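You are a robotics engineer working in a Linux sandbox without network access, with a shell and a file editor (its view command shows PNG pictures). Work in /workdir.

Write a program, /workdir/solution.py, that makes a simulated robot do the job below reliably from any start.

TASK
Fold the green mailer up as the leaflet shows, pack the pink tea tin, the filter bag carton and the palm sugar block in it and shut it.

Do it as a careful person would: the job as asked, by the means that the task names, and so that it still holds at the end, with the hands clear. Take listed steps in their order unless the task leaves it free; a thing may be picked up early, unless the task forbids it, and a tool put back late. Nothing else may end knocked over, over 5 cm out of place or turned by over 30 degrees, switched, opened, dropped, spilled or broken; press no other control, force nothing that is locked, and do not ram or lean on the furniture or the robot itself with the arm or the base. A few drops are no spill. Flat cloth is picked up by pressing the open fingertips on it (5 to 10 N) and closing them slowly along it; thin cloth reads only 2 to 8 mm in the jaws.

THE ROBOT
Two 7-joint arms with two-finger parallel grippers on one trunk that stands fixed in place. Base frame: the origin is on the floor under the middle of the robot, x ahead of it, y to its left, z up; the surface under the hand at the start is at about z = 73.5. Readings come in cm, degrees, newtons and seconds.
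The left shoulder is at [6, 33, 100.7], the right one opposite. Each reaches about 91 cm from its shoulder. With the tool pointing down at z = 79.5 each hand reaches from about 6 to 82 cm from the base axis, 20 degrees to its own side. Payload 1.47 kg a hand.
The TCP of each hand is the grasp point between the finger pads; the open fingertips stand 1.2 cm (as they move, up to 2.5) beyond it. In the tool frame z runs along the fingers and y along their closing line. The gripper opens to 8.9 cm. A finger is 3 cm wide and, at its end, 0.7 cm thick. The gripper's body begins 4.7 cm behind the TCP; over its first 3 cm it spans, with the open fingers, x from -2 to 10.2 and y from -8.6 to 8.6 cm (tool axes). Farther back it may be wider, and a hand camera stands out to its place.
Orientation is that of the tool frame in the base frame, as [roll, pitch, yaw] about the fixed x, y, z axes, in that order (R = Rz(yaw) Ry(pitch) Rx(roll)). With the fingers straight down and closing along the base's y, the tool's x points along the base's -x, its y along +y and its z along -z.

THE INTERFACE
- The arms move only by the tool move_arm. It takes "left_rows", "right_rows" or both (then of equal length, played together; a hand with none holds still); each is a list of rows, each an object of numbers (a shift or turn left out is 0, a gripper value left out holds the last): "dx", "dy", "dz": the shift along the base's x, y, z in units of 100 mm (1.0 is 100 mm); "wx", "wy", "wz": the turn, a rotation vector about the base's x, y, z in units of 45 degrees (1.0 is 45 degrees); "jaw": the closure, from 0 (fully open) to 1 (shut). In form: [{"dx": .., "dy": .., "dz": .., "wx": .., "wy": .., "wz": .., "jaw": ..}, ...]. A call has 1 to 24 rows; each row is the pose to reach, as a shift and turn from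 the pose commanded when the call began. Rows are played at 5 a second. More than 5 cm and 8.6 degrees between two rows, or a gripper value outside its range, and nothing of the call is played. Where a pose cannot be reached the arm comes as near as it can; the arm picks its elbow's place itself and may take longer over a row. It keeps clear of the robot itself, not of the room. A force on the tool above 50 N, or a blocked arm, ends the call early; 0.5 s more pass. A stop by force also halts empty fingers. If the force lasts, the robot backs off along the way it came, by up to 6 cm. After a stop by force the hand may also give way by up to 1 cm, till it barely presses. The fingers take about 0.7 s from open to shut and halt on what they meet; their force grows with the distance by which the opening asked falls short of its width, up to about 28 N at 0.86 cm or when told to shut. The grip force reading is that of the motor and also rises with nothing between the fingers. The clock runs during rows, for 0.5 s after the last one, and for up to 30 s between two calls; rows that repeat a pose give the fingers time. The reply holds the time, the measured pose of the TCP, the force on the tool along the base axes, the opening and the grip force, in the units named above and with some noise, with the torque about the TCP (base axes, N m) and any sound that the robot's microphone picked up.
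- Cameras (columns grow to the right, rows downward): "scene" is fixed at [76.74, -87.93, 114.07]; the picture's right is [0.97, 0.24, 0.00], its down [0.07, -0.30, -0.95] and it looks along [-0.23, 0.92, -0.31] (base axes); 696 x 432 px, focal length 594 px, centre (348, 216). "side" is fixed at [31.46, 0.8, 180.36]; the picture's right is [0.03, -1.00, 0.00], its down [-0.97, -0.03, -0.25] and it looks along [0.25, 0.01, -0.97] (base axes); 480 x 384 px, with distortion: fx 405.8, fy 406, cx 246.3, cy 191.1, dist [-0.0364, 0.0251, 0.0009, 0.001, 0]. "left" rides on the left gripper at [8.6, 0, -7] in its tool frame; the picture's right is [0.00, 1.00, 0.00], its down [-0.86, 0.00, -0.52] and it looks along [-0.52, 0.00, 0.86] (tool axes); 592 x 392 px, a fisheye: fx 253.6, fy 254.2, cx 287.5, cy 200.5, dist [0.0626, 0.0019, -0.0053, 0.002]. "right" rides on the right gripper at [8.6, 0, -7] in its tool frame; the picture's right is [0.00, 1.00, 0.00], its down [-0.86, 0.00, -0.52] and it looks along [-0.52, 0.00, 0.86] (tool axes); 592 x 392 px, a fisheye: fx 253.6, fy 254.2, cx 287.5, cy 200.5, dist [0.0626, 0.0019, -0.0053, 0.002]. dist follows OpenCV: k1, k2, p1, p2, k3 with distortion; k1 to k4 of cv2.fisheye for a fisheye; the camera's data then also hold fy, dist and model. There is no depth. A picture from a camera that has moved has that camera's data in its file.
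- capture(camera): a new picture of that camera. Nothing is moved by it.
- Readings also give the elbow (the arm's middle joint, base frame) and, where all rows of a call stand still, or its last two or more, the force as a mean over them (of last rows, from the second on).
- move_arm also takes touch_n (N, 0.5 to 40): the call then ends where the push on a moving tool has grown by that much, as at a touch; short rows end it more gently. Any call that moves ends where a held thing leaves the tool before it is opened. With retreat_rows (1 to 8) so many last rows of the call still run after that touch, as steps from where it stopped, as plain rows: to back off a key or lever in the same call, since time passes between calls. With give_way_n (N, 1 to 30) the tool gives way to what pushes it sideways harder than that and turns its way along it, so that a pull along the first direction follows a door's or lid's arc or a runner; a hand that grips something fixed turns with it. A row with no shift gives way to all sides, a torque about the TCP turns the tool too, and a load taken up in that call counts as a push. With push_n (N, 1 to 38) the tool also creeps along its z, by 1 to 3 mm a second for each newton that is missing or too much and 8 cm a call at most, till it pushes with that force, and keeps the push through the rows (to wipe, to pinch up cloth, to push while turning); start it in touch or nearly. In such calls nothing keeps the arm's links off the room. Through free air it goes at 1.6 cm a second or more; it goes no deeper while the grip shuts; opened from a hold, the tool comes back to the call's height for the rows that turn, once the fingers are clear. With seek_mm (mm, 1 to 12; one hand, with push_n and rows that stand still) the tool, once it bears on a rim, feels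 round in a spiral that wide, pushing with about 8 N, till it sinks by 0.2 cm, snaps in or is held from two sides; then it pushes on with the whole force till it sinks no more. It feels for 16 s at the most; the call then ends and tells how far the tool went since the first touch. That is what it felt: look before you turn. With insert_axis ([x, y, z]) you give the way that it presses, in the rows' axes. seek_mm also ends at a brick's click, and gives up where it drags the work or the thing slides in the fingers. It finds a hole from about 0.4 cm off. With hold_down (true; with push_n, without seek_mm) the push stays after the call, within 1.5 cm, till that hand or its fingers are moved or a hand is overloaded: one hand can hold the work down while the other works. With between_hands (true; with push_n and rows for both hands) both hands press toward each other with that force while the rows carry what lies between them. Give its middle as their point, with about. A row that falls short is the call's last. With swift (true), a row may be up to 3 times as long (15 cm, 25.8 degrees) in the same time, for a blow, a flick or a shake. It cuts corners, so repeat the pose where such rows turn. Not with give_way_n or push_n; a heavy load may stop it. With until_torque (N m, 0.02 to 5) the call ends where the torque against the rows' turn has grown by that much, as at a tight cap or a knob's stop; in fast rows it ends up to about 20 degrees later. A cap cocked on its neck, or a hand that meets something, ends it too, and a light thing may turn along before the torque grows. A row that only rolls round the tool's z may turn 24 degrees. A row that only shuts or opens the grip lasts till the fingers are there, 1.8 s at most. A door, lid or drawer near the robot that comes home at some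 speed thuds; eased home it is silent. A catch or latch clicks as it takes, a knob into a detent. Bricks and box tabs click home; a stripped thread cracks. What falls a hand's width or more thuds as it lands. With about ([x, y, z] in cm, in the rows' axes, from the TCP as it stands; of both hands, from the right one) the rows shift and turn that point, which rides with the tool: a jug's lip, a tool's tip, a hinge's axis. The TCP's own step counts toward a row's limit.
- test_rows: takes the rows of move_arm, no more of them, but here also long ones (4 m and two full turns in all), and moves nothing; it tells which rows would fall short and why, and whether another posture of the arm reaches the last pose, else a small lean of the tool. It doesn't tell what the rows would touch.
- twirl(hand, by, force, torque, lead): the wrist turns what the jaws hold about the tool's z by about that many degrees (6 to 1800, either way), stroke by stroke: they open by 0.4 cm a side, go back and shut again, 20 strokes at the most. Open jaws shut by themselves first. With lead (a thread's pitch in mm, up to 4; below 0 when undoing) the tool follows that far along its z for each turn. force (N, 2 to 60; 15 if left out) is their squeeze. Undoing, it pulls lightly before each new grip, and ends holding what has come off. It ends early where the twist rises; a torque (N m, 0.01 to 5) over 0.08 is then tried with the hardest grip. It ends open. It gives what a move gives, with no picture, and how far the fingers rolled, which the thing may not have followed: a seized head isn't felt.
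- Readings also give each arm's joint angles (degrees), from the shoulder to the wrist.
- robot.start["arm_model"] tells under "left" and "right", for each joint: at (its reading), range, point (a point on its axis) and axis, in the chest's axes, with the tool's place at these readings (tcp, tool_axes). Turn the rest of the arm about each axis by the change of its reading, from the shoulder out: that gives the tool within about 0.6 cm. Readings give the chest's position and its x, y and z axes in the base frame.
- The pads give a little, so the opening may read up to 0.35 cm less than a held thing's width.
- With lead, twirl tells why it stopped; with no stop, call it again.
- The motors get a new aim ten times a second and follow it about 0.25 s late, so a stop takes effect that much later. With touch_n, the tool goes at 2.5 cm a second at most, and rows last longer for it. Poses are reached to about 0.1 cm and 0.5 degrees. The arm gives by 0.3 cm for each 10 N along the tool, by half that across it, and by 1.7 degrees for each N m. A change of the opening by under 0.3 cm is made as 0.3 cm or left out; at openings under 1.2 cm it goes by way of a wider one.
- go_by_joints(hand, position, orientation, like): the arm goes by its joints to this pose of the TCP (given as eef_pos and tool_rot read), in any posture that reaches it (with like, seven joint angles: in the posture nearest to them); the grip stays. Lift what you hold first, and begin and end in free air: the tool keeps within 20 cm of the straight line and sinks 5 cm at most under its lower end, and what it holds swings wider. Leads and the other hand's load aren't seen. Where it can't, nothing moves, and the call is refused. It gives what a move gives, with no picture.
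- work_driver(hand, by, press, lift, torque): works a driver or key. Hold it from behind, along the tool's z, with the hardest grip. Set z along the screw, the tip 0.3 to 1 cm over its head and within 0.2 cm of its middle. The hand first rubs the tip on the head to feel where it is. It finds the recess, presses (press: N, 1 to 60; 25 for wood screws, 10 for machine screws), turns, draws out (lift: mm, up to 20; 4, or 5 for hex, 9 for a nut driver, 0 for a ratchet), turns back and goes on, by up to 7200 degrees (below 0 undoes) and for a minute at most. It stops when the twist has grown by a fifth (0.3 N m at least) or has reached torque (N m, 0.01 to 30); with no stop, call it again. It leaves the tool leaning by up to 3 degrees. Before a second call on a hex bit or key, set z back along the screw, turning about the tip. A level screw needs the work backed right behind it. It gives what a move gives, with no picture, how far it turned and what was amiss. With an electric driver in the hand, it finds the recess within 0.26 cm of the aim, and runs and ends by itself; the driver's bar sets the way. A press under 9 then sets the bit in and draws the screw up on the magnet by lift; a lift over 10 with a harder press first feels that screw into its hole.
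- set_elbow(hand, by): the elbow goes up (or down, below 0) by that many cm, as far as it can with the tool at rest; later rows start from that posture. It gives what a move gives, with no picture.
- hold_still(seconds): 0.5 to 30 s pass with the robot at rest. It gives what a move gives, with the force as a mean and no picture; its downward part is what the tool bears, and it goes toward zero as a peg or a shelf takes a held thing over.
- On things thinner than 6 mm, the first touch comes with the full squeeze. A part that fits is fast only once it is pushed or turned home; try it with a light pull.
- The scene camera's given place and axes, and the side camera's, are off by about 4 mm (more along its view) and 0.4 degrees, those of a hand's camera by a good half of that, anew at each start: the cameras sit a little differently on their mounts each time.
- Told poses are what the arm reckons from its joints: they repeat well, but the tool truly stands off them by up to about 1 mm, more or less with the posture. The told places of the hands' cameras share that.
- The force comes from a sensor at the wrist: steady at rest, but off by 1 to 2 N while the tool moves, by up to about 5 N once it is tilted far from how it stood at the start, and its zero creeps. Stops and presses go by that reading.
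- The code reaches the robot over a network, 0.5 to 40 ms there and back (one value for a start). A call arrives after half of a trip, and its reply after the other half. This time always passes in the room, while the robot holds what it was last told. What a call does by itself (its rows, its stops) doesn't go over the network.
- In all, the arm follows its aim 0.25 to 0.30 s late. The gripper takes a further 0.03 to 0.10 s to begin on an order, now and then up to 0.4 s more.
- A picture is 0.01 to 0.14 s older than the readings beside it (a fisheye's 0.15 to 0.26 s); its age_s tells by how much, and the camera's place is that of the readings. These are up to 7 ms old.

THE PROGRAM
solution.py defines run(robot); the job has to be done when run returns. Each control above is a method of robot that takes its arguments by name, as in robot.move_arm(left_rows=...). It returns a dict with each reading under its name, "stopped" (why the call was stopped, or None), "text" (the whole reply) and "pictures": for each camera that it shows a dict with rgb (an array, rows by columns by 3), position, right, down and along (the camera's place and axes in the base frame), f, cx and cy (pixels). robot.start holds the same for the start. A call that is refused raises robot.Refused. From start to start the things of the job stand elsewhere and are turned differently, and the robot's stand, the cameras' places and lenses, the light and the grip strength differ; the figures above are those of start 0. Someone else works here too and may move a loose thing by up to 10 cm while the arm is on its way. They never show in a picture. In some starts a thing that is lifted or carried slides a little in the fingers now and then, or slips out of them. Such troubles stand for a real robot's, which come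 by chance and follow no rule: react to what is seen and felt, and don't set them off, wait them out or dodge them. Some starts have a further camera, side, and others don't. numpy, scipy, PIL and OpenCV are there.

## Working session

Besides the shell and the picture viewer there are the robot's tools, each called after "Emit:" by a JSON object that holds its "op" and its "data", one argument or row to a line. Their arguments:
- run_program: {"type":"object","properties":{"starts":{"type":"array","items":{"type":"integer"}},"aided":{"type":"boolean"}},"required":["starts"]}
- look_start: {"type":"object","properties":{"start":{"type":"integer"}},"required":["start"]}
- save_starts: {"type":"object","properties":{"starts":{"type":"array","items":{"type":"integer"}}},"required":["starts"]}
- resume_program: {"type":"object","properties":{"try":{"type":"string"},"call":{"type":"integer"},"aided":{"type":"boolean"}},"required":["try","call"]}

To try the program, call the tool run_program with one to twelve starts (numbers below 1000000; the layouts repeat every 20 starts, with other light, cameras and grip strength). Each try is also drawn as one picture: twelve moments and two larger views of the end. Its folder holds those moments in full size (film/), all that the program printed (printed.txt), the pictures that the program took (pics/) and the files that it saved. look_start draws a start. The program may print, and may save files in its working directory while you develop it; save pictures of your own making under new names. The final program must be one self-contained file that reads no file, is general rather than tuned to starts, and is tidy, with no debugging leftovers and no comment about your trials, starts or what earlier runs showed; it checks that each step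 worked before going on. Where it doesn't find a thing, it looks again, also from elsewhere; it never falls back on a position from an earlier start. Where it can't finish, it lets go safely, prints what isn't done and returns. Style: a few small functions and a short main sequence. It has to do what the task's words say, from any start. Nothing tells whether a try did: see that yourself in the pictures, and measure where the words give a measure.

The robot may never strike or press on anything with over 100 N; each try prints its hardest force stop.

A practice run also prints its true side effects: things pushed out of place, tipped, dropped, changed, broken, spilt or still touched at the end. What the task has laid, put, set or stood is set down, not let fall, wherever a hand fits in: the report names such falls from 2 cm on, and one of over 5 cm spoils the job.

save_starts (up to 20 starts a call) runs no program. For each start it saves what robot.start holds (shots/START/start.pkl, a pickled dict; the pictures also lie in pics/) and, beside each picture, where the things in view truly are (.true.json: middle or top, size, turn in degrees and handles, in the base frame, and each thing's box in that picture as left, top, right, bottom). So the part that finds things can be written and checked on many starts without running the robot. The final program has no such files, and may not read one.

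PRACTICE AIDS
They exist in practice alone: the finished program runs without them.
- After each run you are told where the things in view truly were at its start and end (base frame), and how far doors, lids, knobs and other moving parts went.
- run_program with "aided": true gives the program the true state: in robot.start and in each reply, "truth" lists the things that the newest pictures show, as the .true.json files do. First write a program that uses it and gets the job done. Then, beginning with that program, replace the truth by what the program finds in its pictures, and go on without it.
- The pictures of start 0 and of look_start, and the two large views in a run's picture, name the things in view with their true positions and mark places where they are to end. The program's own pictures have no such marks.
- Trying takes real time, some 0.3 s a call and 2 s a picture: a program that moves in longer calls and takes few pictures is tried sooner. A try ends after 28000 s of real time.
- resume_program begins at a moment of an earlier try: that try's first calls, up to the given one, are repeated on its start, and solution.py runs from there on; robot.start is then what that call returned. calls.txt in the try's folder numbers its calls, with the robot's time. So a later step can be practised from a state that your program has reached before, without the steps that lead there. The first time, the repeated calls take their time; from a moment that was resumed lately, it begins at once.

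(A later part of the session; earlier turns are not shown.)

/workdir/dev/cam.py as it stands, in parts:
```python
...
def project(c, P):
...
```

Emit:
{"op": "run_program", "data": {
  "starts": [0]
}}

```text
start 0: the program ran to its end; ended at 20 s after 21 calls; force stops 0; side effects: none; picture: runs/003_start0/film.png
truly, at the start (base frame, cm): green mailer middle [50.1, 0.3, 73.6], turned 23.0 degrees; pink tea tin middle [73.8, -24.1, 75.4], turned 98.0 degrees; green mailer inside top [50.0, 0.7, 73.8], turned 23.0 degrees; filter bag carton middle [64.8, -24.7, 75.3], turned 89.0 degrees; palm sugar block middle [55.8, -25.4, 75.3], turned 97.0 degrees; green mailer left back ear middle [35.9, 4.0, 73.6], turned to 0.0 degrees (shut 90.0, open 0.0); green mailer left lid wing middle [33.4, 12.8, 73.6], turned to 0.0 degrees (shut 90.0, open 0.0); green mailer back wall middle [46.6, 8.7, 73.6], turned to -0.0 degrees (shut 90.0, open 0.0); green mailer lid middle [43.1, 16.9, 73.6], turned to -0.0 degrees (shut 90.0, open 0.0); green mailer left outer wall middle [38.6, -4.5, 73.6], turned to -0.0 degrees (shut 90.0, open 0.0); green mailer left wall top middle [35.4, -5.9, 73.6], turned to -0.0 degrees (shut 90.0, open 0.0); green mailer tuck flap middle [39.8, 24.7, 73.6], turned to -0.0 degrees (shut 90.0, open 0.0); green mailer left inner wall middle [32.2, -7.2, 73.6], turned to -0.0 degrees (shut 90.0, open 0.0); order board middle [64.8, -24.7, 73.9], turned 94.0 degrees; green mailer right lid wing middle [52.8, 21.0, 73.6], turned to 0.0 degrees (shut 90.0, open 0.0); green mailer right back ear middle [57.3, 13.1, 73.6], turned to 0.0 degrees (shut 90.0, open 0.0)
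truly, at the end (base frame, cm): green mailer middle [50.1, 0.3, 73.6], turned 23.0 degrees; pink tea tin middle [73.8, -24.1, 75.4], turned 98.0 degrees; green mailer inside top [50.0, 0.7, 73.8], turned 23.0 degrees; filter bag carton middle [64.8, -24.7, 75.3], turned 89.0 degrees; palm sugar block middle [55.8, -25.4, 75.3], turned 97.0 degrees; mailer leaflet middle [93.2, 15.9, 86.8], turned -106.0 degrees; green mailer right inner wall middle [68.0, 7.9, 73.6], turned to 0.0 degrees (shut 90.0, open 0.0); green mailer right wall top middle [64.8, 6.6, 73.6], turned to 0.0 degrees (shut 90.0, open 0.0); green mailer right back ear middle [57.3, 13.1, 73.6], turned to 0.0 degrees (shut 90.0, open 0.0); green mailer right lid wing middle [52.8, 21.0, 73.6], turned to 0.0 degrees (shut 90.0, open 0.0); order board middle [64.8, -24.7, 73.9], turned 94.0 degrees; green mailer right outer wall middle [61.6, 5.2, 73.6], turned to -0.0 degrees (shut 90.0, open 0.0); green mailer left front ear middle [42.9, -12.4, 73.6], turned to -0.0 degrees (shut 90.0, open 0.0); green mailer front wall middle [53.6, -8.0, 73.6], turned to 0.0 degrees (shut 90.0, open 0.0); green mailer right front ear middle [64.3, -3.3, 73.6], turned to -0.0 degrees (shut 90.0, open 0.0); green mailer left wall top middle [35.4, -5.9, 73.6], turned to -0.0 degrees (shut 90.0, open 0.0)
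truly, parts that move: green mailer left back ear turns from 90 (shut) to 0 (open) degrees: 0 at the start, 0 to 0 on the way, 0 at the end; green mailer left lid wing turns from 90 (shut) to 0 (open) degrees: 0 at the start, 0 to 0 on the way, 0 at the end; green mailer back wall turns from 90 (shut) to 0 (open) degrees: -0 at the start, -0 to -0 on the way, -0 at the end; green mailer lid turns from 90 (shut) to 0 (open) degrees: -0 at the start, -0 to -0 on the way, -0 at the end; green mailer left outer wall turns from 90 (shut) to 0 (open) degrees: -0 at the start, -0 to -0 on the way, -0 at the end; green mailer left wall top turns from 90 (shut) to 0 (open) degrees: -0 at the start, -0 to -0 on the way, -0 at the end; green mailer tuck flap turns from 90 (shut) to 0 (open) degrees: -0 at the start, -0 to -0 on the way, -0 at the end; green mailer left inner wall turns from 90 (shut) to 0 (open) degrees: -0 at the start, -0 to -0 on the way, -0 at the end
[ 81.42082191  17.53414314 100.83252913] [ 81.4   17.46 100.89]
[ 89.03253464  26.30864195 101.83252913] [ 85.55  22.28 101.48]
[ 87.33253464  16.50864195 101.83252913] [ 83.55  12.45 101.43]
[ 85.63253464   6.70864195 101.83252913] [ 83.01  10.34 101.45]
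[80.70610737  7.56322627 93.83252913] [78.14 11.35 93.32]
[82.40610737 17.36322627 93.83252913] [79.81 21.03 93.33]
[84.10610737 27.16322627 93.83252913] [81.49 30.69 93.41]
```

```bash
cd /workdir; python3 -c "
from PIL import Image
import glob
fs=sorted(glob.glob('runs/003_start0/pics/*_left.png'))[1:]
print(fs)
M=Image.new('RGB',(1776,1176))
for i,k in enumerate([1,3,4,6]):
    M.paste(Image.open(fs[k]).rotate(180).resize((888,588),Image.LANCZOS),((i%2)*888,(i//2)*588))
M.save('/tmp/a.png')
"
```

```text
['runs/003_start0/pics/003_left.png', 'runs/003_start0/pics/007_left.png', 'runs/003_start0/pics/010_left.png', 'runs/003_start0/pics/014_left.png', 'runs/003_start0/pics/017_left.png', 'runs/003_start0/pics/021_left.png', 'runs/003_start0/pics/024_left.png']
```

View /tmp/a.png

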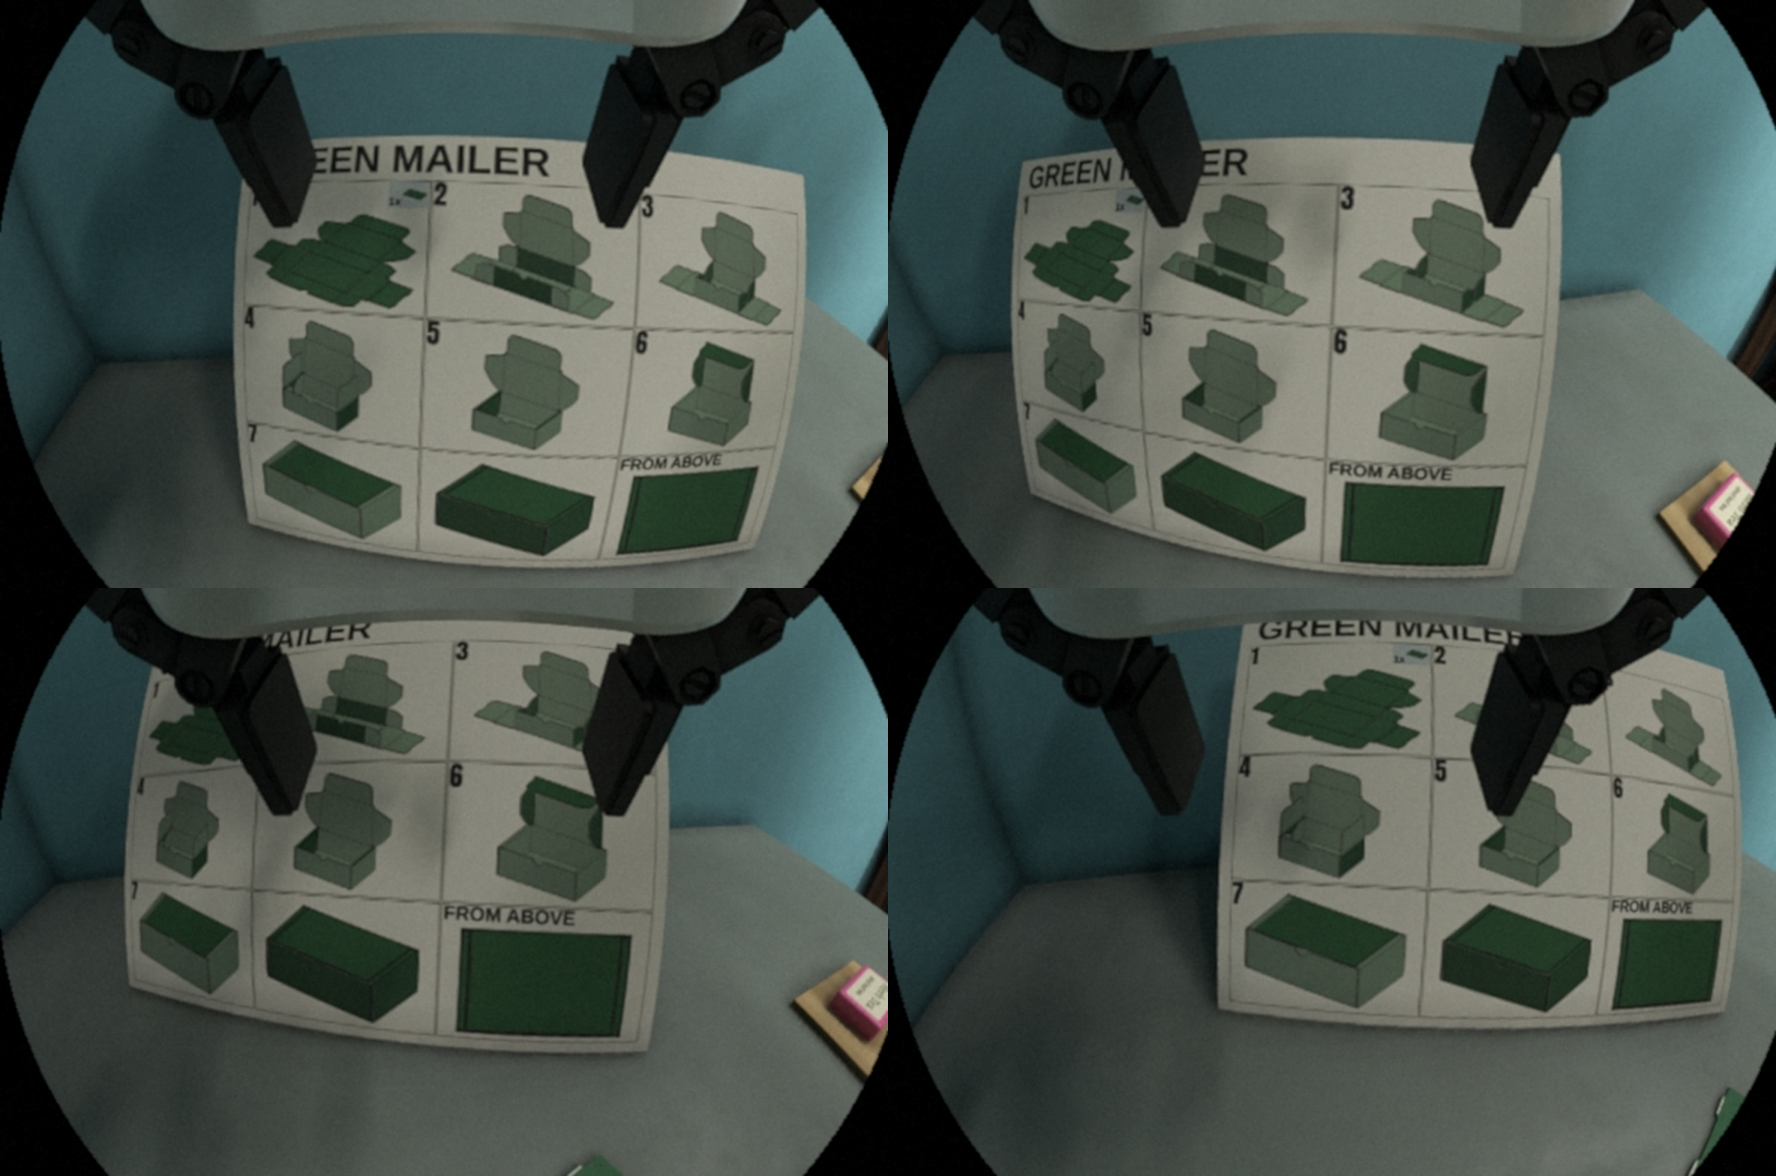

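```bash
cd /workdir; python3 -c "import mujoco" ; python3 -c "import matplotlib"; python3 -c "import numba"; which gcc g++; cat > dev/rect.py <<'E'
import sys,json; sys.path.insert(0,'dev')
from cam import *
from PIL import Image
c0=np.array([60.5,26.4]); a=np.radians(-99.2)
S=30
u,v=np.meshgrid(np.arange(-24*S,24*S)/S, -np.arange(-31*S,14*S)/S)
P=np.stack([c0[0]+u*np.cos(a)-v*np.sin(a),c0[1]+u*np.sin(a)+v*np.cos(a),np.full_like(u,73.8)],-1)
def rect(n):
    c=json.load(open(f'runs/002_start11/pics/{n}_left.json')); im=np.array(Image.open(f'runs/002_start11/pics/{n}_left.png').convert('RGB'))
    uv=project(c,P.reshape(-1,3)).reshape(*u.shape,2).astype(np.float32)
    return cv2.remap(im,uv[...,0],uv[...,1],cv2.INTER_CUBIC)
A=rect('009'); B=rect('005')
A[v>7]=B[v>7]
A=np.clip(A*1.4,0,255).astype(np.uint8)
for k in range(-24,25,2):
    x=(k+24)*S; cv2.line(A,(x,0),(x,A.shape[0]),(255,255,255) if k%10==0 else (150,150,255),1) if k%2==0 else 0; cv2.putText(A,str(k),(x+2,12),0,0.4,(255,255,0))
for k in range(-14,31,2):
    y=(31-k)*S; cv2.line(A,(0,y),(A.shape[1],y),(255,255,255) if k%10==0 else (150,150,255),1); cv2.putText(A,str(k),(2,y-2),0,0.4,(255,255,0))
Image.fromarray(A).save('/tmp/a.png')
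E
python3 dev/rect.py
```

```text
Traceback (most recent call last):
  File "<string>", line 1, in <module>
    import matplotlib
ModuleNotFoundError: No module named 'matplotlib'
Traceback (most recent call last):
  File "<string>", line 1, in <module>
    import numba
ModuleNotFoundError: No module named 'numba'
which: no gcc in (/usr/local/sbin:/usr/local/bin:/usr/sbin:/usr/bin:/sbin:/bin)
which: no g++ in (/usr/local/sbin:/usr/local/bin:/usr/sbin:/usr/bin:/sbin:/bin)
```

View /tmp/a.png

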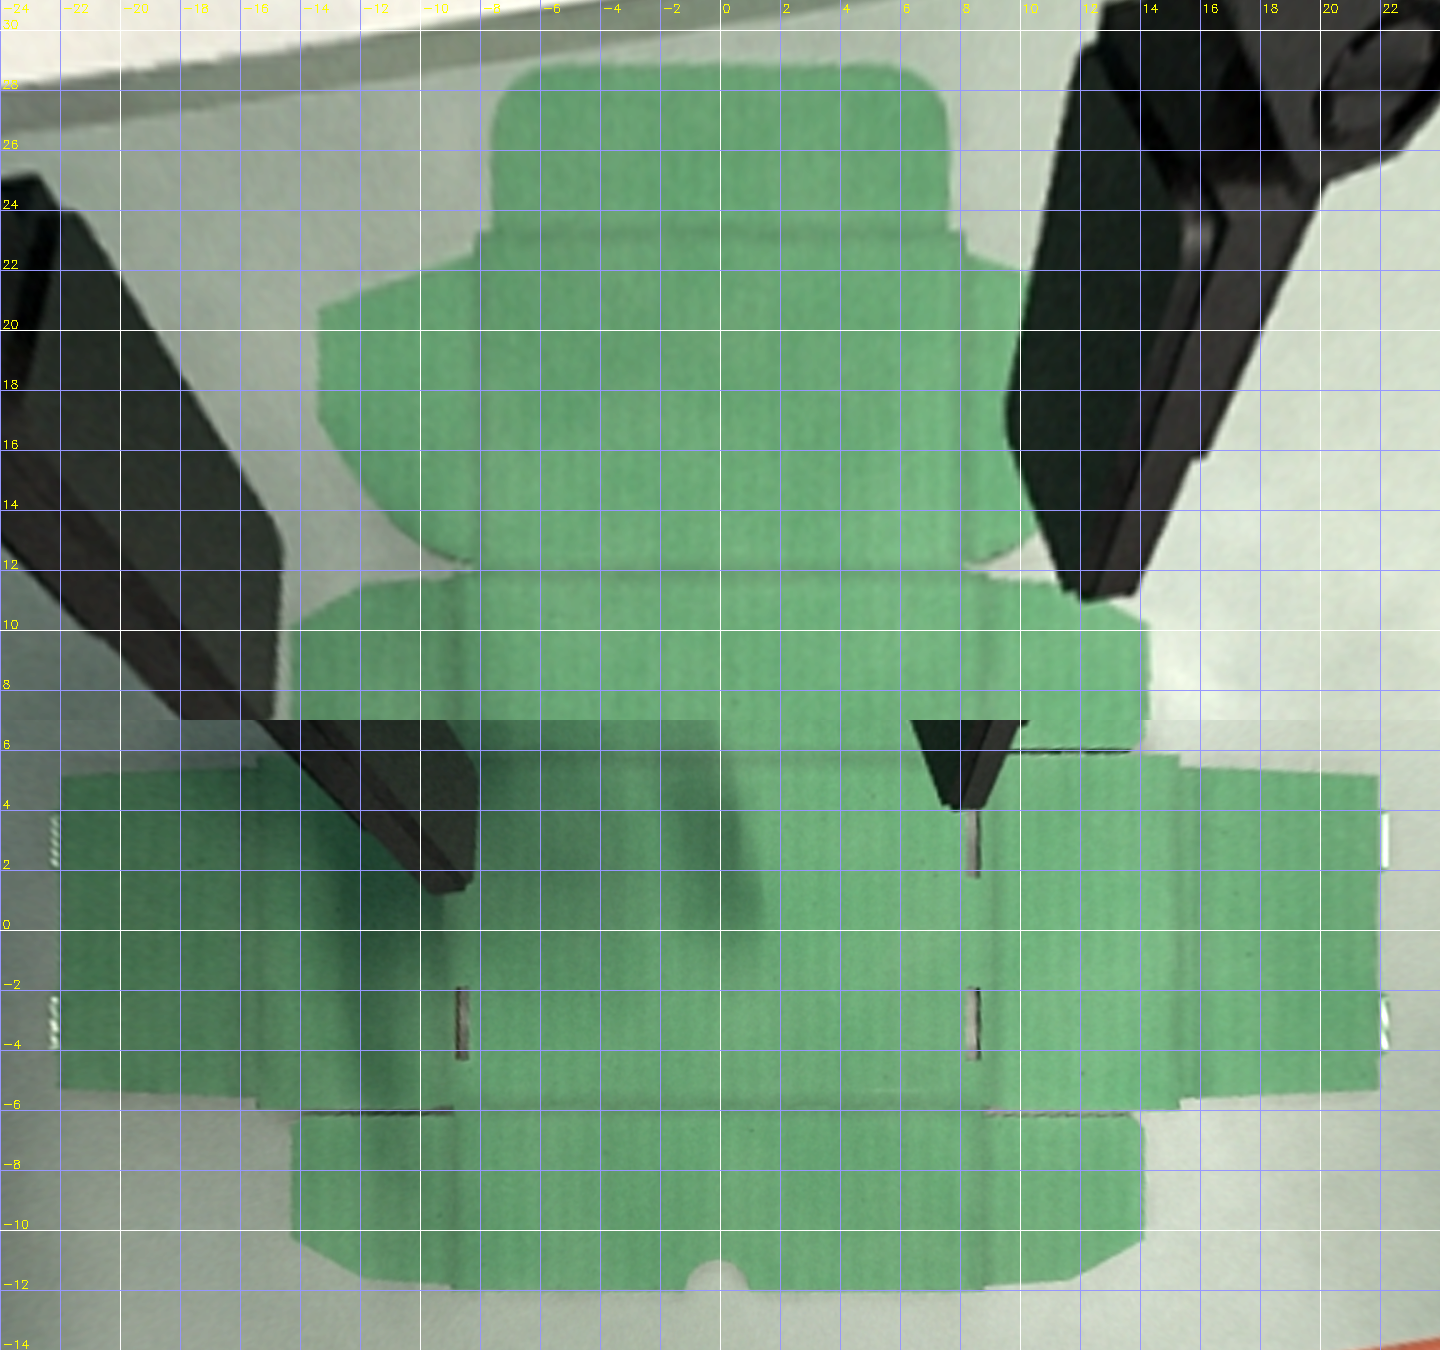

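```bash
cd /workdir; cat > dev/lib.py <<'E'
import numpy as np, cv2, time
from scipy.spatial.transform import Rotation as Rot
HANDS = ('left', 'right')
def unit(v):
    v = np.asarray(v, float)
    return v / np.linalg.norm(v)
def frame(z, x):
    z = unit(z); x = np.asarray(x, float); x = unit(x - z * (x @ z))
    return Rot.from_matrix(np.column_stack([x, np.cross(z, x), z]))
def sd(a): return np.sin(np.radians(a))
def cd(a): return np.cos(np.radians(a))
def tip_reach(jaw):
    a = 0.85 * jaw
    return 1.2 + 3.5465 * np.sin(a) + 4.2039 * (np.cos(a) - 1)
def jaw_for(w):
    js = np.linspace(0, 1, 101); a = 0.85 * js
    op = 2 * (3.5 + 3.5465 * np.cos(a) - 4.2039 * np.sin(a) - 2.6)
    return float(np.interp(-w, -op, js))
class Bot:
    """Poses are (tip point, rotation, jaw) in the box frame."""
    def __init__(s, robot):
        s.r = robot; s.last = robot.start; s.T = {}; s.note()
        s.cmd = {h: s.pose(h) for h in HANDS}
        s.jaw = {h: jaw_for(s.last[h + '_opening']) for h in HANDS}
        s.o = np.zeros(3); s.Q = Rot.identity(); s.n = 0
    def note(s):
        s.fresh = set()
        for t in s.last.get('truth') or []:
            k = t['name'].replace('green mailer ', ''); s.T[k] = t; s.fresh.add(k)
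    def call(s, name, **kw):
        s.last = {**s.last, 'stopped': None, **getattr(s.r, name)(**kw)}; s.note(); s.n += 1
        for l in s.last['text'].split('\n'):
            if not l.startswith(('left_', 'right_', 'time', 'chest', 'taken')) and 'joints allow' not in l: print('   !', s.n, l[:230])
        return s.last
    def pose(s, h):
        return np.array(s.last[h + '_eef_pos'], float), Rot.from_euler('xyz', s.last[h + '_tool_rot'], degrees=True)
    def box_from_truth(s):
        m = s.T['green mailer']; s.o = np.array([*m['centre'][:2], 73.5]); s.Q = Rot.from_euler('z', m['yaw'], degrees=True)
    def world(s, tip, R, jaw):
        R = s.Q * R
        return s.o + s.Q.apply(tip) - R.apply([0, 0, tip_reach(jaw)]), R
    def local(s, h, cmd=False):
        p, R = s.cmd[h] if cmd else s.pose(h)
        return s.Q.inv().apply(p + R.apply([0, 0, tip_reach(s.jaw[h])]) - s.o), s.Q.inv() * R, s.jaw[h]
    def force(s, h): return s.Q.inv().apply(s.last[h + '_force'])
    def move(s, step=4.0, turn=8.0, left=None, right=None, **kw):
        paths = {h: p for h, p in (('left', left), ('right', right)) if p is not None}
        for h, p in paths.items():
            cur = s.local(h, True); full = [cur]
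            for w in p:
                w = tuple(w) + (None,) * (3 - len(w))
                full.append((np.array(w[0], float) if w[0] is not None else full[-1][0], w[1] if w[1] is not None else full[-1][1], w[2] if w[2] is not None else full[-1][2]))
            paths[h] = full
        N = max(len(p) for p in paths.values()); rows = {h: [] for h in paths}
        for i in range(1, N):
            seg = {h: (p[min(i - 1, len(p) - 1)], p[min(i, len(p) - 1)]) for h, p in paths.items()}
            n = 1
            for a, b in seg.values():
                ang = np.degrees((b[1] * a[1].inv()).magnitude())
                n = max(n, np.ceil(np.linalg.norm(b[0] - a[0]) / step - 1e-6), np.ceil(ang / turn - 1e-6), np.ceil(abs(b[2] - a[2]) / 0.25 - 1e-6))
            for h, (a, b) in seg.items():
                rv = (b[1] * a[1].inv()).as_rotvec()
                for k in np.arange(1, n + 1) / n:
                    j = a[2] + (b[2] - a[2]) * k
                    rows[h].append((*s.world(a[0] + (b[0] - a[0]) * k, Rot.from_rotvec(rv * k) * a[1], j), j))
        M = len(next(iter(rows.values()))); size = int(np.ceil(M / np.ceil(M / 22)))
        for i in range(0, M, size):
            args = {}
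            for h in rows:
                pa, Ra = s.cmd[h]; out = []
                for q, Q, j in rows[h][i:i + size]:
                    d = (q - pa) / 10; w = np.degrees((Q * Ra.inv()).as_rotvec()) / 45
                    out.append({k: float(v) for k, v in dict(dx=d[0], dy=d[1], dz=d[2], wx=w[0], wy=w[1], wz=w[2], jaw=np.clip(j, 0, 1)).items()})
                args[h + '_rows'] = out; s.cmd[h] = (q, Q); s.jaw[h] = j
            s.call('move_arm', **args, **kw)
            if s.last['stopped'] or 'out of reach' in s.last['text'] or 'push_n' in kw or 'give_way_n' in kw:
                for h in rows: s.cmd[h] = s.pose(h)
                if s.last['stopped']: return False
        return True
    def joints(s, h, tip, R, like=None):
        p, R = s.world(np.array(tip, float), R, s.jaw[h])
        kw = dict(like=[float(x) for x in like]) if like is not None else {}
        s.call('go_by_joints', hand=h, position=p.tolist(), orientation=R.as_euler('xyz', degrees=True).tolist(), **kw)
        s.cmd[h] = s.pose(h)
    def wait(s, t=0.5): s.call('hold_still', seconds=t)
    def snap(s, *cams):
        for c in cams: s.call('capture', camera=c)
    def show(s, tag='', hands=HANDS):
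        ab = lambda k: ''.join(w[0] for w in k.split()).upper() if ' ' in k else k
        ang = ' '.join(f"{ab(k)}={t['now']:.0f}" for k, t in sorted(s.T.items()) if 'now' in t and k in s.fresh and abs(t['now']) > 0.4)
        m = s.T.get('green mailer'); box = ''
        if m and 'green mailer' in s.fresh:
            q = s.Q.inv().apply(np.array(m['centre']) - s.o); box = f"box {q[0]:.1f},{q[1]:.1f},{q[2]:.1f} y{(m['yaw'] - s.Q.as_euler('xyz', degrees=True)[2] + 180) % 360 - 180:.0f} t{m['tilt']}"
        f = lambda v, n=2: ','.join(f'{x:.{n}f}' for x in v)
        hs = ' '.join(f"{h[0].upper()}[{f(s.local(h)[0])}] F[{f(s.force(h), 1)}]" for h in hands)
        print(f"#{s.n} {s.last['time']:.0f}s {tag}: {hs} | {box} | {ang}")
def tool(az, tilt=0, lean=None):
    """Fingers down, camera side toward azimuth az; the wrist leans by tilt toward azimuth lean."""
    lean = az if lean is None else lean
    return Rot.from_rotvec(np.radians(tilt) * np.array([-sd(lean), cd(lean), 0])) * frame([0, 0, -1], [cd(az), sd(az), 0])
E
cat > dev/mk.sh <<'E'
#!/bin/bash
cd /workdir; cat dev/lib.py "$@" > solution.py; python3 -m py_compile solution.py; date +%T
E
chmod +x dev/mk.sh
cat > dev/e1.py <<'E'
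def run(robot):
    b = Bot(robot); b.box_from_truth()
    b.joints('right', [12, 3, 25], tool(0, 25), like=[30,10,0,90,0,80,-90])
    print(b.last['right_joint angles'], b.last['left_joint angles'])
    b.move(left=[([-5, -14.6, 20], tool(-85), 1)], right=[([5, 3, 6], None, 1)])
    b.snap('scene')
    b.move(left=[([-5, -14.6, 1],)], right=[([5, 3, 1.5],)]); b.show('above')
    b.move(right=[([5, 3, -1],)], step=0.2, touch_n=3); b.show('touch')
    b.wait(); b.show('rest')
    p = b.local('right')[0]
    b.move(right=[(p - [0, 0, 0.3],)]); b.show('press')
    b.move(left=[([-5, -14.6, -1],)], step=0.15, touch_n=2); b.show('table')
    b.wait(); b.show('rest')
    z = b.local('left')[0][2]
    b.move(left=[([-5, -14.6, z + 0.1],)]); b.show('lifted')
    b.move(left=[([-5, -12.6, z + 0.1],)], step=0.1, touch_n=3); b.show('edge')
    b.wait(); b.show('rest')
    p = b.local('left')[0]
    for a in (0, 3, 6, 10, 15, 20, 30, 45):
        b.move(left=[(p + [0, 6.3 * (1 - cd(a)) + 0.04, 6.3 * sd(a)],)], step=0.3); b.show(f'arc {a}')
    b.snap('scene')
    for a in (45, 70, 90, 110, 130, 150):
        if a <= 90: v, z = -5.9 - 6.3 * cd(a) - 0.15 * sd(a) - 1.5, 4.0
        else: z = 5.3 * sd(a); v = -5.9 - 5.3 * cd(a) - 0.15 - 1.5
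        b.move(left=[([-5, v, z],)], step=0.6); b.wait(); b.show(f'fold {a}', ['left'])
        if a == 130: b.snap('scene')
        b.move(left=[([-5, max(v - 6, -14.3), z],)], step=1); b.show('free', ['left']); b.wait(3); b.show('3s', ['left'])
    b.wait(20); b.show('20s'); b.snap('scene', 'left', 'right')
E
dev/mk.sh dev/e1.py
```

```text
14:29:15
```

Emit:
{"op": "run_program", "data": {
  "starts": [5],
  "aided": true
}}

```text
start 5: the program ran to its end; ended at 101 s after 50 calls; force stops 0; side effects: mailer is still touched; picture: runs/004_start5/film.png
truly, at the start (base frame, cm): green mailer middle [47.3, 8.8, 73.6], turned -111.0 degrees; pink tea tin middle [69.1, -17.5, 75.4], turned 171.0 degrees; green mailer inside top [47.7, 8.6, 73.8], turned -111.0 degrees; filter bag carton middle [67.1, -26.3, 75.3], turned 162.0 degrees; palm sugar block middle [65.2, -35.0, 75.3], turned 170.0 degrees; green mailer front wall middle [38.9, 12.0, 73.6], turned to 0.0 degrees (shut 90.0, open 0.0); green mailer back wall middle [55.8, 5.5, 73.6], turned to -0.0 degrees (shut 90.0, open 0.0); green mailer right outer wall middle [42.8, -2.9, 73.6], turned to -0.0 degrees (shut 90.0, open 0.0); green mailer right front ear middle [34.8, 1.1, 73.6], turned to -0.0 degrees (shut 90.0, open 0.0); green mailer left outer wall middle [51.8, 20.4, 73.6], turned to -0.0 degrees (shut 90.0, open 0.0); green mailer left front ear middle [43.1, 22.8, 73.6], turned to -0.0 degrees (shut 90.0, open 0.0); green mailer right back ear middle [51.5, -5.3, 73.6], turned to 0.0 degrees (shut 90.0, open 0.0); green mailer right wall top middle [41.6, -6.2, 73.6], turned to 0.0 degrees (shut 90.0, open 0.0); green mailer left back ear middle [59.8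, 16.4, 73.6], turned to 0.0 degrees (shut 90.0, open 0.0); green mailer left wall top middle [53.0, 23.7, 73.6], turned to 0.0 degrees (shut 90.0, open 0.0); green mailer right inner wall middle [40.4, -9.4, 73.6], turned to 0.0 degrees (shut 90.0, open 0.0)
truly, at the end (base frame, cm): green mailer middle [48.2, 8.4, 73.6], turned -113.0 degrees; pink tea tin middle [69.1, -17.5, 75.4], turned 171.0 degrees; green mailer inside top [48.6, 8.3, 73.8], turned -113.0 degrees; filter bag carton middle [67.1, -26.3, 75.3], turned 162.0 degrees; palm sugar block middle [65.2, -35.0, 75.3], turned 170.0 degrees; green mailer front wall middle [39.9, 11.9, 73.6], turned to 0.0 degrees (shut 90.0, open 0.0); green mailer right outer wall middle [43.4, -3.1, 73.6], turned to 0.0 degrees (shut 90.0, open 0.0); green mailer left front ear middle [44.4, 22.6, 73.7], turned to 0.0 degrees (shut 90.0, open 0.0); green mailer right back ear middle [51.9, -5.7, 73.7], turned to 0.0 degrees (shut 90.0, open 0.0); green mailer back wall middle [56.6, 4.9, 73.6], turned to 0.0 degrees (shut 90.0, open 0.0); green mailer right wall top middle [42.0, -6.3, 73.6], turned to -0.0 degrees (shut 90.0, open 0.0); green mailer right front ear middle [35.5, 1.1, 73.6], turned to 0.0 degrees (shut 90.0, open 0.0); green mailer left outer wall middle [53.0, 19.9, 73.6], turned to -0.0 degrees (shut 90.0, open 0.0); green mailer right inner wall middle [40.7, -9.5, 73.6], turned to 0.0 degrees (shut 90.0, open 0.0); green mailer left wall top middle [54.3, 23.2, 73.6], turned to -0.0 degrees (shut 90.0, open 0.0); green mailer right lid wing middle [60.8, -8.2, 73.7], turned to 0.0 degrees (shut 90.0, open 0.0)
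truly, parts that move: green mailer front wall turns from 90 (shut) to 0 (open) degrees: 0 at the start, 0 to 0 on the way, 0 at the end; green mailer back wall turns from 90 (shut) to 0 (open) degrees: -0 at the start, -0 to -0 on the way, 0 at the end; green mailer right outer wall turns from 90 (shut) to 0 (open) degrees: -0 at the start, -0 to -0 on the way, 0 at the end; green mailer right front ear turns from 90 (shut) to 0 (open) degrees: -0 at the start, -0 to -0 on the way, 0 at the end; green mailer left outer wall turns from 90 (shut) to 0 (open) degrees: -0 at the start, -0 to -0 on the way, -0 at the end; green mailer left front ear turns from 90 (shut) to 0 (open) degrees: -0 at the start, -0 to -0 on the way, 0 at the end; green mailer right back ear turns from 90 (shut) to 0 (open) degrees: 0 at the start, 0 to 0 on the way, 0 at the end; green mailer right wall top turns from 90 (shut) to 0 (open) degrees: 0 at the start, 0 to 0 on the way, -0 at the end
 0.1,1.0,0.2 y-2 t0 | 
#13 20s arc 0: L[-5.06,-12.69,0.04] F[-0.0,-0.2,-0.1] R[5.00,3.03,0.87] F[0.4,-0.0,0.4] | box 0.1,1.0,0.2 y-2 t0 | 
#14 21s arc 3: L[-5.04,-12.68,0.38] F[0.0,-0.1,-0.4] R[4.99,3.03,0.87] F[0.5,-0.2,0.7] | box 0.1,1.0,0.2 y-2 t0 | 
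#15 22s arc 6: L[-5.09,-12.57,0.70] F[0.3,-0.1,-0.3] R[4.99,3.03,0.87] F[0.2,-0.2,0.7] | box 0.1,1.0,0.2 y-2 t0 | 
#16 22s arc 10: L[-5.07,-12.51,1.13] F[0.0,-0.1,-0.2] R[4.99,3.03,0.87] F[0.1,-0.4,0.4] | box 0.1,1.0,0.2 y-2 t0 | 
#17 23s arc 15: L[-5.07,-12.48,1.69] F[0.1,-0.1,-0.4] R[4.99,3.03,0.87] F[0.3,-0.2,0.3] | box 0.1,1.0,0.2 y-2 t0 | 
#18 24s arc 20: L[-5.05,-12.24,2.17] F[-0.1,0.2,-0.3] R[4.99,3.03,0.87] F[0.2,-0.0,0.4] | box 0.1,1.0,0.1 y-2 t0 | 
#19 26s arc 30: L[-5.06,-11.82,3.17] F[0.2,-0.2,-0.1] R[4.99,3.03,0.87] F[0.3,-0.3,0.7] | box 0.1,1.0,0.1 y-2 t0 | 
#20 27s arc 45: L[-5.07,-10.75,4.50] F[-0.0,0.1,-0.3] R[4.99,3.03,0.87] F[0.0,-0.4,0.4] | box 0.1,1.0,0.1 y-2 t0 | 
#23 30s fold 45: L[-4.96,-11.99,3.93] F[0.0,0.0,-0.1] | box 0.1,1.0,0.1 y-2 t0 | 
#24 31s free: L[-4.95,-14.33,3.92] F[0.1,0.0,-0.2] | box 0.1,1.0,0.1 y-2 t0 | 
#25 34s 3s: L[-4.96,-14.30,3.92] F[-0.1,-0.1,0.0] | box 0.1,1.0,0.1 y-2 t0 | 
#27 37s fold 70: L[-4.98,-9.69,3.90] F[-0.1,-0.1,-0.1] | box 0.1,1.0,0.1 y-2 t0 | 
#28 39s free: L[-4.91,-14.38,3.87] F[-0.0,0.1,-0.5] | box 0.1,1.0,0.1 y-2 t0 | 
#29 42s 3s: L[-4.91,-14.34,3.87] F[-0.0,0.1,-0.2] | box 0.1,1.0,0.1 y-2 t0 | 
#31 46s fold 90: L[-5.00,-7.62,3.94] F[-0.2,0.0,-0.2] | box 0.1,1.0,0.1 y-2 t0 | 
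#32 48s free: L[-4.92,-13.58,3.86] F[0.2,0.1,-0.5] | box 0.1,1.0,0.1 y-2 t0 | 
#33 52s 3s: L[-4.93,-13.54,3.86] F[0.0,0.2,-0.3] | box 0.1,1.0,0.1 y-2 t0 | 
#35 56s fold 110: L[-4.98,-5.78,4.92] F[0.2,-0.2,-0.2] | box 0.1,1.0,0.1 y-2 t0 | 
#36 58s free: L[-4.92,-11.73,4.90] F[0.0,0.0,-0.4] | box 0.1,1.0,0.1 y-2 t0 | 
#37 61s 3s: L[-4.95,-11.73,4.88] F[0.2,0.1,-0.4] | box 0.1,1.0,0.1 y-2 t0 | 
#39 66s fold 130: L[-4.98,-4.25,3.99] F[-0.1,-0.0,-0.2] | box 0.1,1.0,0.1 y-2 t0 | 
#41 67s free: L[-4.94,-10.20,3.98] F[-0.2,0.0,-0.1] | box 0.1,1.0,0.1 y-2 t0 | 
#42 71s 3s: L[-4.96,-10.19,3.97] F[-0.1,-0.0,-0.4] | box 0.1,1.0,0.1 y-2 t0 | 
#44 75s fold 150: L[-4.98,-3.01,2.54] F[-0.0,0.1,-0.2] | box 0.1,1.0,0.1 y-2 t0 | 
#45 77s free: L[-4.95,-8.96,2.59] F[-0.1,-0.0,-0.5] | box 0.1,1.0,0.1 y-2 t0 | 
#46 80s 3s: L[-4.96,-8.95,2.58] F[0.1,0.0,-0.3] | box 0.1,1.0,0.1 y-2 t0 | 
#47 101s 20s: L[-4.96,-8.95,2.58] F[0.0,0.2,-0.3] R[4.99,3.03,0.87] F[0.5,-0.1,0.2] | box 0.1,1.0,0.1 y-2 t0 |
```

```bash
cd /workdir; cat $(ls -d runs/* | tail -1)/printed.txt | cut -c1-260
```

```text
[126.8, -71.2, -68.8, 125.2, -65.8, 70.7, -171.8] [28.0, -2.0, 3.3, 116.6, 0.2, 65.5, -148.7]
#4 5s above: L[-5.01,-14.61,1.03] F[-0.4,-0.0,-0.1] R[5.01,2.98,1.53] F[0.3,-0.3,-0.1] | box 0.0,0.0,0.1 y0 t0 | 
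   ! 5 stopped in row 6 (right hand): the force on the tool changed by as much as was asked; the commanded pose now lies on the row's line, as far along as the tool got
#5 7s touch: L[-4.98,-14.63,1.02] F[-0.0,-0.2,-0.1] R[5.01,3.04,0.87] F[0.3,-0.1,0.5] | box 0.0,0.0,0.1 y0 t0 | 
#6 8s rest: L[-4.98,-14.63,1.02] F[-0.0,-0.2,-0.1] R[5.00,3.03,0.88] F[0.3,0.0,-0.1] | box 0.0,0.0,0.1 y0 t0 | 
#7 9s press: L[-4.98,-14.64,1.03] F[0.1,-0.1,-0.1] R[4.99,3.03,0.86] F[1.7,-0.2,4.6] | box 0.0,0.0,0.1 y0 t0 | 
   ! 8 stopped in row 10 (left hand): the force on the tool changed by as much as was asked; the commanded pose now lies on the row's line, as far along as the tool got
#8 11s table: L[-4.95,-14.62,-0.01] F[-0.2,-0.4,0.6] R[5.00,3.03,0.87] F[0.1,-0.2,0.7] | box 0.0,0.0,0.1 y0 t0 | 
#9 12s rest: L[-4.95,-14.62,-0.01] F[0.0,-0.3,0.1] R[5.00,3.03,0.87] F[0.2,-0.2,0.4] | box 0.0,0.0,0.1 y0 t0 | 
#10 13s lifted: L[-5.08,-14.62,0.09] F[0.1,-0.2,-0.3] R[4.99,3.03,0.87] F[0.4,-0.3,0.4] | box 0.0,0.0,0.1 y0 t0 | 
   ! 11 stopped in row 20 (left hand): the force on the tool changed by as much as was asked; the commanded pose now lies on the row's line, as far along as the tool got
#11 18s edge: L[-5.07,-12.66,0.17] F[-0.1,-0.5,0.1] R[5.00,3.03,0.87] F[0.4,-0.1,0.5] | box 0.1,1.0,0.2 y-2 t0 | 
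#12 19s rest: L[-5.07,-12.66,0.13] F[-0.2,-0.5,1.9] R[5.00,3.03,0.87] F[0.2,-0.0,0.6] | box 0.1,1.0,0.2 y-2 t0 | 
#13 20s arc 0: L[-5.06,-12.69,0.04] F[-0.0,-0.2,-0.1] R[5.00,3.03,0.87] F[0.4,-0.0,0.4] | box 0.1,1.0,0.2 y-2 t0 | 
#14 21s arc 3: L[-5.04,-12.68,0.38] F[0.0,-0.1,-0.4] R[4.99,3.03,0.87] F[0.5,-0.2,0.7] | box 0.1,1.0,0.2 y-2 t0 | 
#15 22s arc 6: L[-5.09,-12.57,0.70] F[0.3,-0.1,-0.3] R[4.99,3.03,0.87] F[0.2,-0.2,0.7] | box 0.1,1.0,0.2 y-2 t0 | 
#16 22s arc 10: L[-5.07,-12.51,1.13] F[0.0,-0.1,-0.2] R[4.99,3.03,0.87] F[0.1,-0.4,0.4] | box 0.1,1.0,0.2 y-2 t0 | 
#17 23s arc 15: L[-5.07,-12.48,1.69] F[0.1,-0.1,-0.4] R[4.99,3.03,0.87] F[0.3,-0.2,0.3] | box 0.1,1.0,0.2 y-2 t0 | 
#18 24s arc 20: L[-5.05,-12.24,2.17] F[-0.1,0.2,-0.3] R[4.99,3.03,0.87] F[0.2,-0.0,0.4] | box 0.1,1.0,0.1 y-2 t0 | 
#19 26s arc 30: L[-5.06,-11.82,3.17] F[0.2,-0.2,-0.1] R[4.99,3.03,0.87] F[0.3,-0.3,0.7] | box 0.1,1.0,0.1 y-2 t0 | 
#20 27s arc 45: L[-5.07,-10.75,4.50] F[-0.0,0.1,-0.3] R[4.99,3.03,0.87] F[0.0,-0.4,0.4] | box 0.1,1.0,0.1 y-2 t0 | 
#23 30s fold 45: L[-4.96,-11.99,3.93] F[0.0,0.0,-0.1] | box 0.1,1.0,0.1 y-2 t0 | 
#24 31s free: L[-4.95,-14.33,3.92] F[0.1,0.0,-0.2] | box 0.1,1.0,0.1 y-2 t0 | 
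#25 34s 3s: L[-4.96,-14.30,3.92] F[-0.1,-0.1,0.0] | box 0.1,1.0,0.1 y-2 t0 | 
#27 37s fold 70: L[-4.98,-9.69,3.90] F[-0.1,-0.1,-0.1] | box 0.1,1.0,0.1 y-2 t0 | 
#28 39s free: L[-4.91,-14.38,3.87] F[-0.0,0.1,-0.5] | box 0.1,1.0,0.1 y-2 t0 | 
#29 42s 3s: L[-4.91,-14.34,3.87] F[-0.0,0.1,-0.2] | box 0.1,1.0,0.1 y-2 t0 | 
#31 46s fold 90: L[-5.00,-7.62,3.94] F[-0.2,0.0,-0.2] | box 0.1,1.0,0.1 y-2 t0 | 
#32 48s free: L[-4.92,-13.58,3.86] F[0.2,0.1,-0.5] | box 0.1,1.0,0.1 y-2 t0 | 
#33 52s 3s: L[-4.93,-13.54,3.86] F[0.0,0.2,-0.3] | box 0.1,1.0,0.1 y-2 t0 | 
#35 56s fold 110: L[-4.98,-5.78,4.92] F[0.2,-0.2,-0.2] | box 0.1,1.0,0.1 y-2 t0 | 
#36 58s free: L[-4.92,-11.73,4.90] F[0.0,0.0,-0.4] | box 0.1,1.0,0.1 y-2 t0 | 
#37 61s 3s: L[-4.95,-11.73,4.88] F[0.2,0.1,-0.4] | box 0.1,1.0,0.1 y-2 t0 | 
#39 66s fold 130: L[-4.98,-4.25,3.99] F[-0.1,-0.0,-0.2] | box 0.1,1.0,0.1 y-2 t0 | 
#41 67s free: L[-4.94,-10.20,3.98] F[-0.2,0.0,-0.1] | box 0.1,1.0,0.1 y-2 t0 | 
#42 71s 3s: L[-4.96,-10.19,3.97] F[-0.1,-0.0,-0.4] | box 0.1,1.0,0.1 y-2 t0 | 
#44 75s fold 150: L[-4.98,-3.01,2.54] F[-0.0,0.1,-0.2] | box 0.1,1.0,0.1 y-2 t0 | 
#45 77s free: L[-4.95,-8.96,2.59] F[-0.1,-0.0,-0.5] | box 0.1,1.0,0.1 y-2 t0 | 
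#46 80s 3s: L[-4.96,-8.95,2.58] F[0.1,0.0,-0.3] | box 0.1,1.0,0.1 y-2 t0 | 
#47 101s 20s: L[-4.96,-8.95,2.58] F[0.0,0.2,-0.3] R[4.99,3.03,0.87] F[0.5,-0.1,0.2] | box 0.1,1.0,0.1 y-2 t0 | 
```

```bash
cd /workdir; python3 - <<'E'
s=open('dev/lib.py').read()
s=s.replace("HANDS = ('left', 'right')\n","HANDS = ('left', 'right')\ndef print(*a):\n    with open('log.txt', 'a') as f: f.write(' '.join(str(x) for x in a) + '\\n')\n")
s=s.replace("print('   !', s.n, l[:230])","print('   !', s.n, l.replace('the force on the tool changed by as much as was asked','touch').replace('; the commanded pose now lies on the row\\'s line, as far along as the tool got','')[:230])")
s=s.replace("    def wait(s","""    def hold(s, h, n=12):
        s.move(**{h: [(None,)] * 3}, push_n=n, hold_down=True)
    def wait(s""")
open('dev/lib.py','w').write(s)
s=open('dev/e1.py').read()
s=s.replace("b.move(right=[(p - [0, 0, 0.3],)]); b.show('press')","b.hold('right', 15); b.show('press')")
s=s.replace("b.move(left=[([-5, -14.6, z + 0.1],)]); b.show('lifted')","z -= 0.05; b.move(left=[([-5, -14.6, z + 0.1],)]); b.show('lifted')")
s=s.replace("b.wait(3); b.show('3s', ['left'])","b.wait(2); b.show('2s', ['left'])").replace("b.wait(20); b.show('20s')","b.wait(10); b.show('10s')")
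open('dev/e1.py','w').write(s)
E
cat > dev/lg.sh <<'E'
#!/bin/bash
cd /workdir; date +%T; d=$(ls -d runs/* | sort -V | tail -${1:-1} | head -1); echo $d; cat $d/log.txt $d/*/log.txt 2>/dev/null | cut -c1-230
E
chmod +x dev/lg.sh; dev/mk.sh dev/e1.py
```

```text
14:31:09
```

Emit:
{"op": "run_program", "data": {
  "starts": [5],
  "aided": true
}}

```text
start 5: the program ran to its end; ended at 83 s after 50 calls; force stops 0; side effects: mailer is still touched; picture: runs/005_start5/film.png
truly, at the start (base frame, cm): green mailer middle [47.3, 8.8, 73.6], turned -111.0 degrees; pink tea tin middle [69.1, -17.5, 75.4], turned 171.0 degrees; green mailer inside top [47.7, 8.6, 73.8], turned -111.0 degrees; filter bag carton middle [67.1, -26.3, 75.3], turned 162.0 degrees; palm sugar block middle [65.2, -35.0, 75.3], turned 170.0 degrees; green mailer front wall middle [38.9, 12.0, 73.6], turned to 0.0 degrees (shut 90.0, open 0.0); green mailer back wall middle [55.8, 5.5, 73.6], turned to -0.0 degrees (shut 90.0, open 0.0); green mailer right outer wall middle [42.8, -2.9, 73.6], turned to -0.0 degrees (shut 90.0, open 0.0); green mailer right front ear middle [34.8, 1.1, 73.6], turned to -0.0 degrees (shut 90.0, open 0.0); green mailer left outer wall middle [51.8, 20.4, 73.6], turned to -0.0 degrees (shut 90.0, open 0.0); green mailer left front ear middle [43.1, 22.8, 73.6], turned to -0.0 degrees (shut 90.0, open 0.0); green mailer right back ear middle [51.5, -5.3, 73.6], turned to 0.0 degrees (shut 90.0, open 0.0); green mailer right wall top middle [41.6, -6.2, 73.6], turned to 0.0 degrees (shut 90.0, open 0.0); green mailer left back ear middle [59.8, 16.4, 73.6], turned to 0.0 degrees (shut 90.0, open 0.0); green mailer left wall top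 middle [53.0, 23.7, 73.6], turned to 0.0 degrees (shut 90.0, open 0.0); green mailer right inner wall middle [40.4, -9.4, 73.6], turned to 0.0 degrees (shut 90.0, open 0.0)
truly, at the end (base frame, cm): green mailer middle [47.6, 9.2, 73.6], turned -111.0 degrees; pink tea tin middle [69.1, -17.5, 75.4], turned 171.0 degrees; green mailer inside top [47.9, 9.0, 73.8], turned -111.0 degrees; filter bag carton middle [67.1, -26.3, 75.3], turned 162.0 degrees; palm sugar block middle [65.2, -35.0, 75.3], turned 170.0 degrees; green mailer front wall middle [39.1, 12.4, 73.7], turned to 0.3 degrees (shut 90.0, open 0.0); green mailer right outer wall middle [43.0, -2.5, 73.7], turned to 0.0 degrees (shut 90.0, open 0.0); green mailer left front ear middle [43.4, 23.2, 73.7], turned to -0.0 degrees (shut 90.0, open 0.0); green mailer right back ear middle [51.7, -4.9, 73.7], turned to 0.0 degrees (shut 90.0, open 0.0); green mailer back wall middle [56.0, 5.9, 73.6], turned to 0.0 degrees (shut 90.0, open 0.0); green mailer right wall top middle [41.8, -5.7, 73.7], turned to -0.0 degrees (shut 90.0, open 0.0); green mailer left outer wall middle [52.1, 20.8, 73.7], turned to -0.0 degrees (shut 90.0, open 0.0); green mailer right front ear middle [35.0, 1.6, 73.7], turned to -0.0 degrees (shut 90.0, open 0.0); green mailer right inner wall middle [40.6, -8.9, 73.7], turned to -0.0 degrees (shut 90.0, open 0.0); green mailer left wall top middle [53.3, 24.1, 73.7], turned to -0.0 degrees (shut 90.0, open 0.0); green mailer right lid wing middle [60.6, -7.1, 73.7], turned to 0.0 degrees (shut 90.0, open 0.0)
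truly, parts that move: green mailer front wall turns from 90 (shut) to 0 (open) degrees: 0 at the start, 0 to 0.4 on the way, 0.3 at the end; green mailer back wall turns from 90 (shut) to 0 (open) degrees: -0 at the start, -0 to -0 on the way, 0 at the end; green mailer right outer wall turns from 90 (shut) to 0 (open) degrees: -0 at the start, -0 to -0 on the way, 0 at the end; green mailer right front ear turns from 90 (shut) to 0 (open) degrees: -0 at the start, -0 to -0 on the way, -0 at the end; green mailer left outer wall turns from 90 (shut) to 0 (open) degrees: -0 at the start, -0 to -0 on the way, -0 at the end; green mailer left front ear turns from 90 (shut) to 0 (open) degrees: -0 at the start, -0 to -0 on the way, -0 at the end; green mailer right back ear turns from 90 (shut) to 0 (open) degrees: 0 at the start, 0 to 0 on the way, 0 at the end; green mailer right wall top turns from 90 (shut) to 0 (open) degrees: 0 at the start, 0 to 0 on the way, -0 at the end
```

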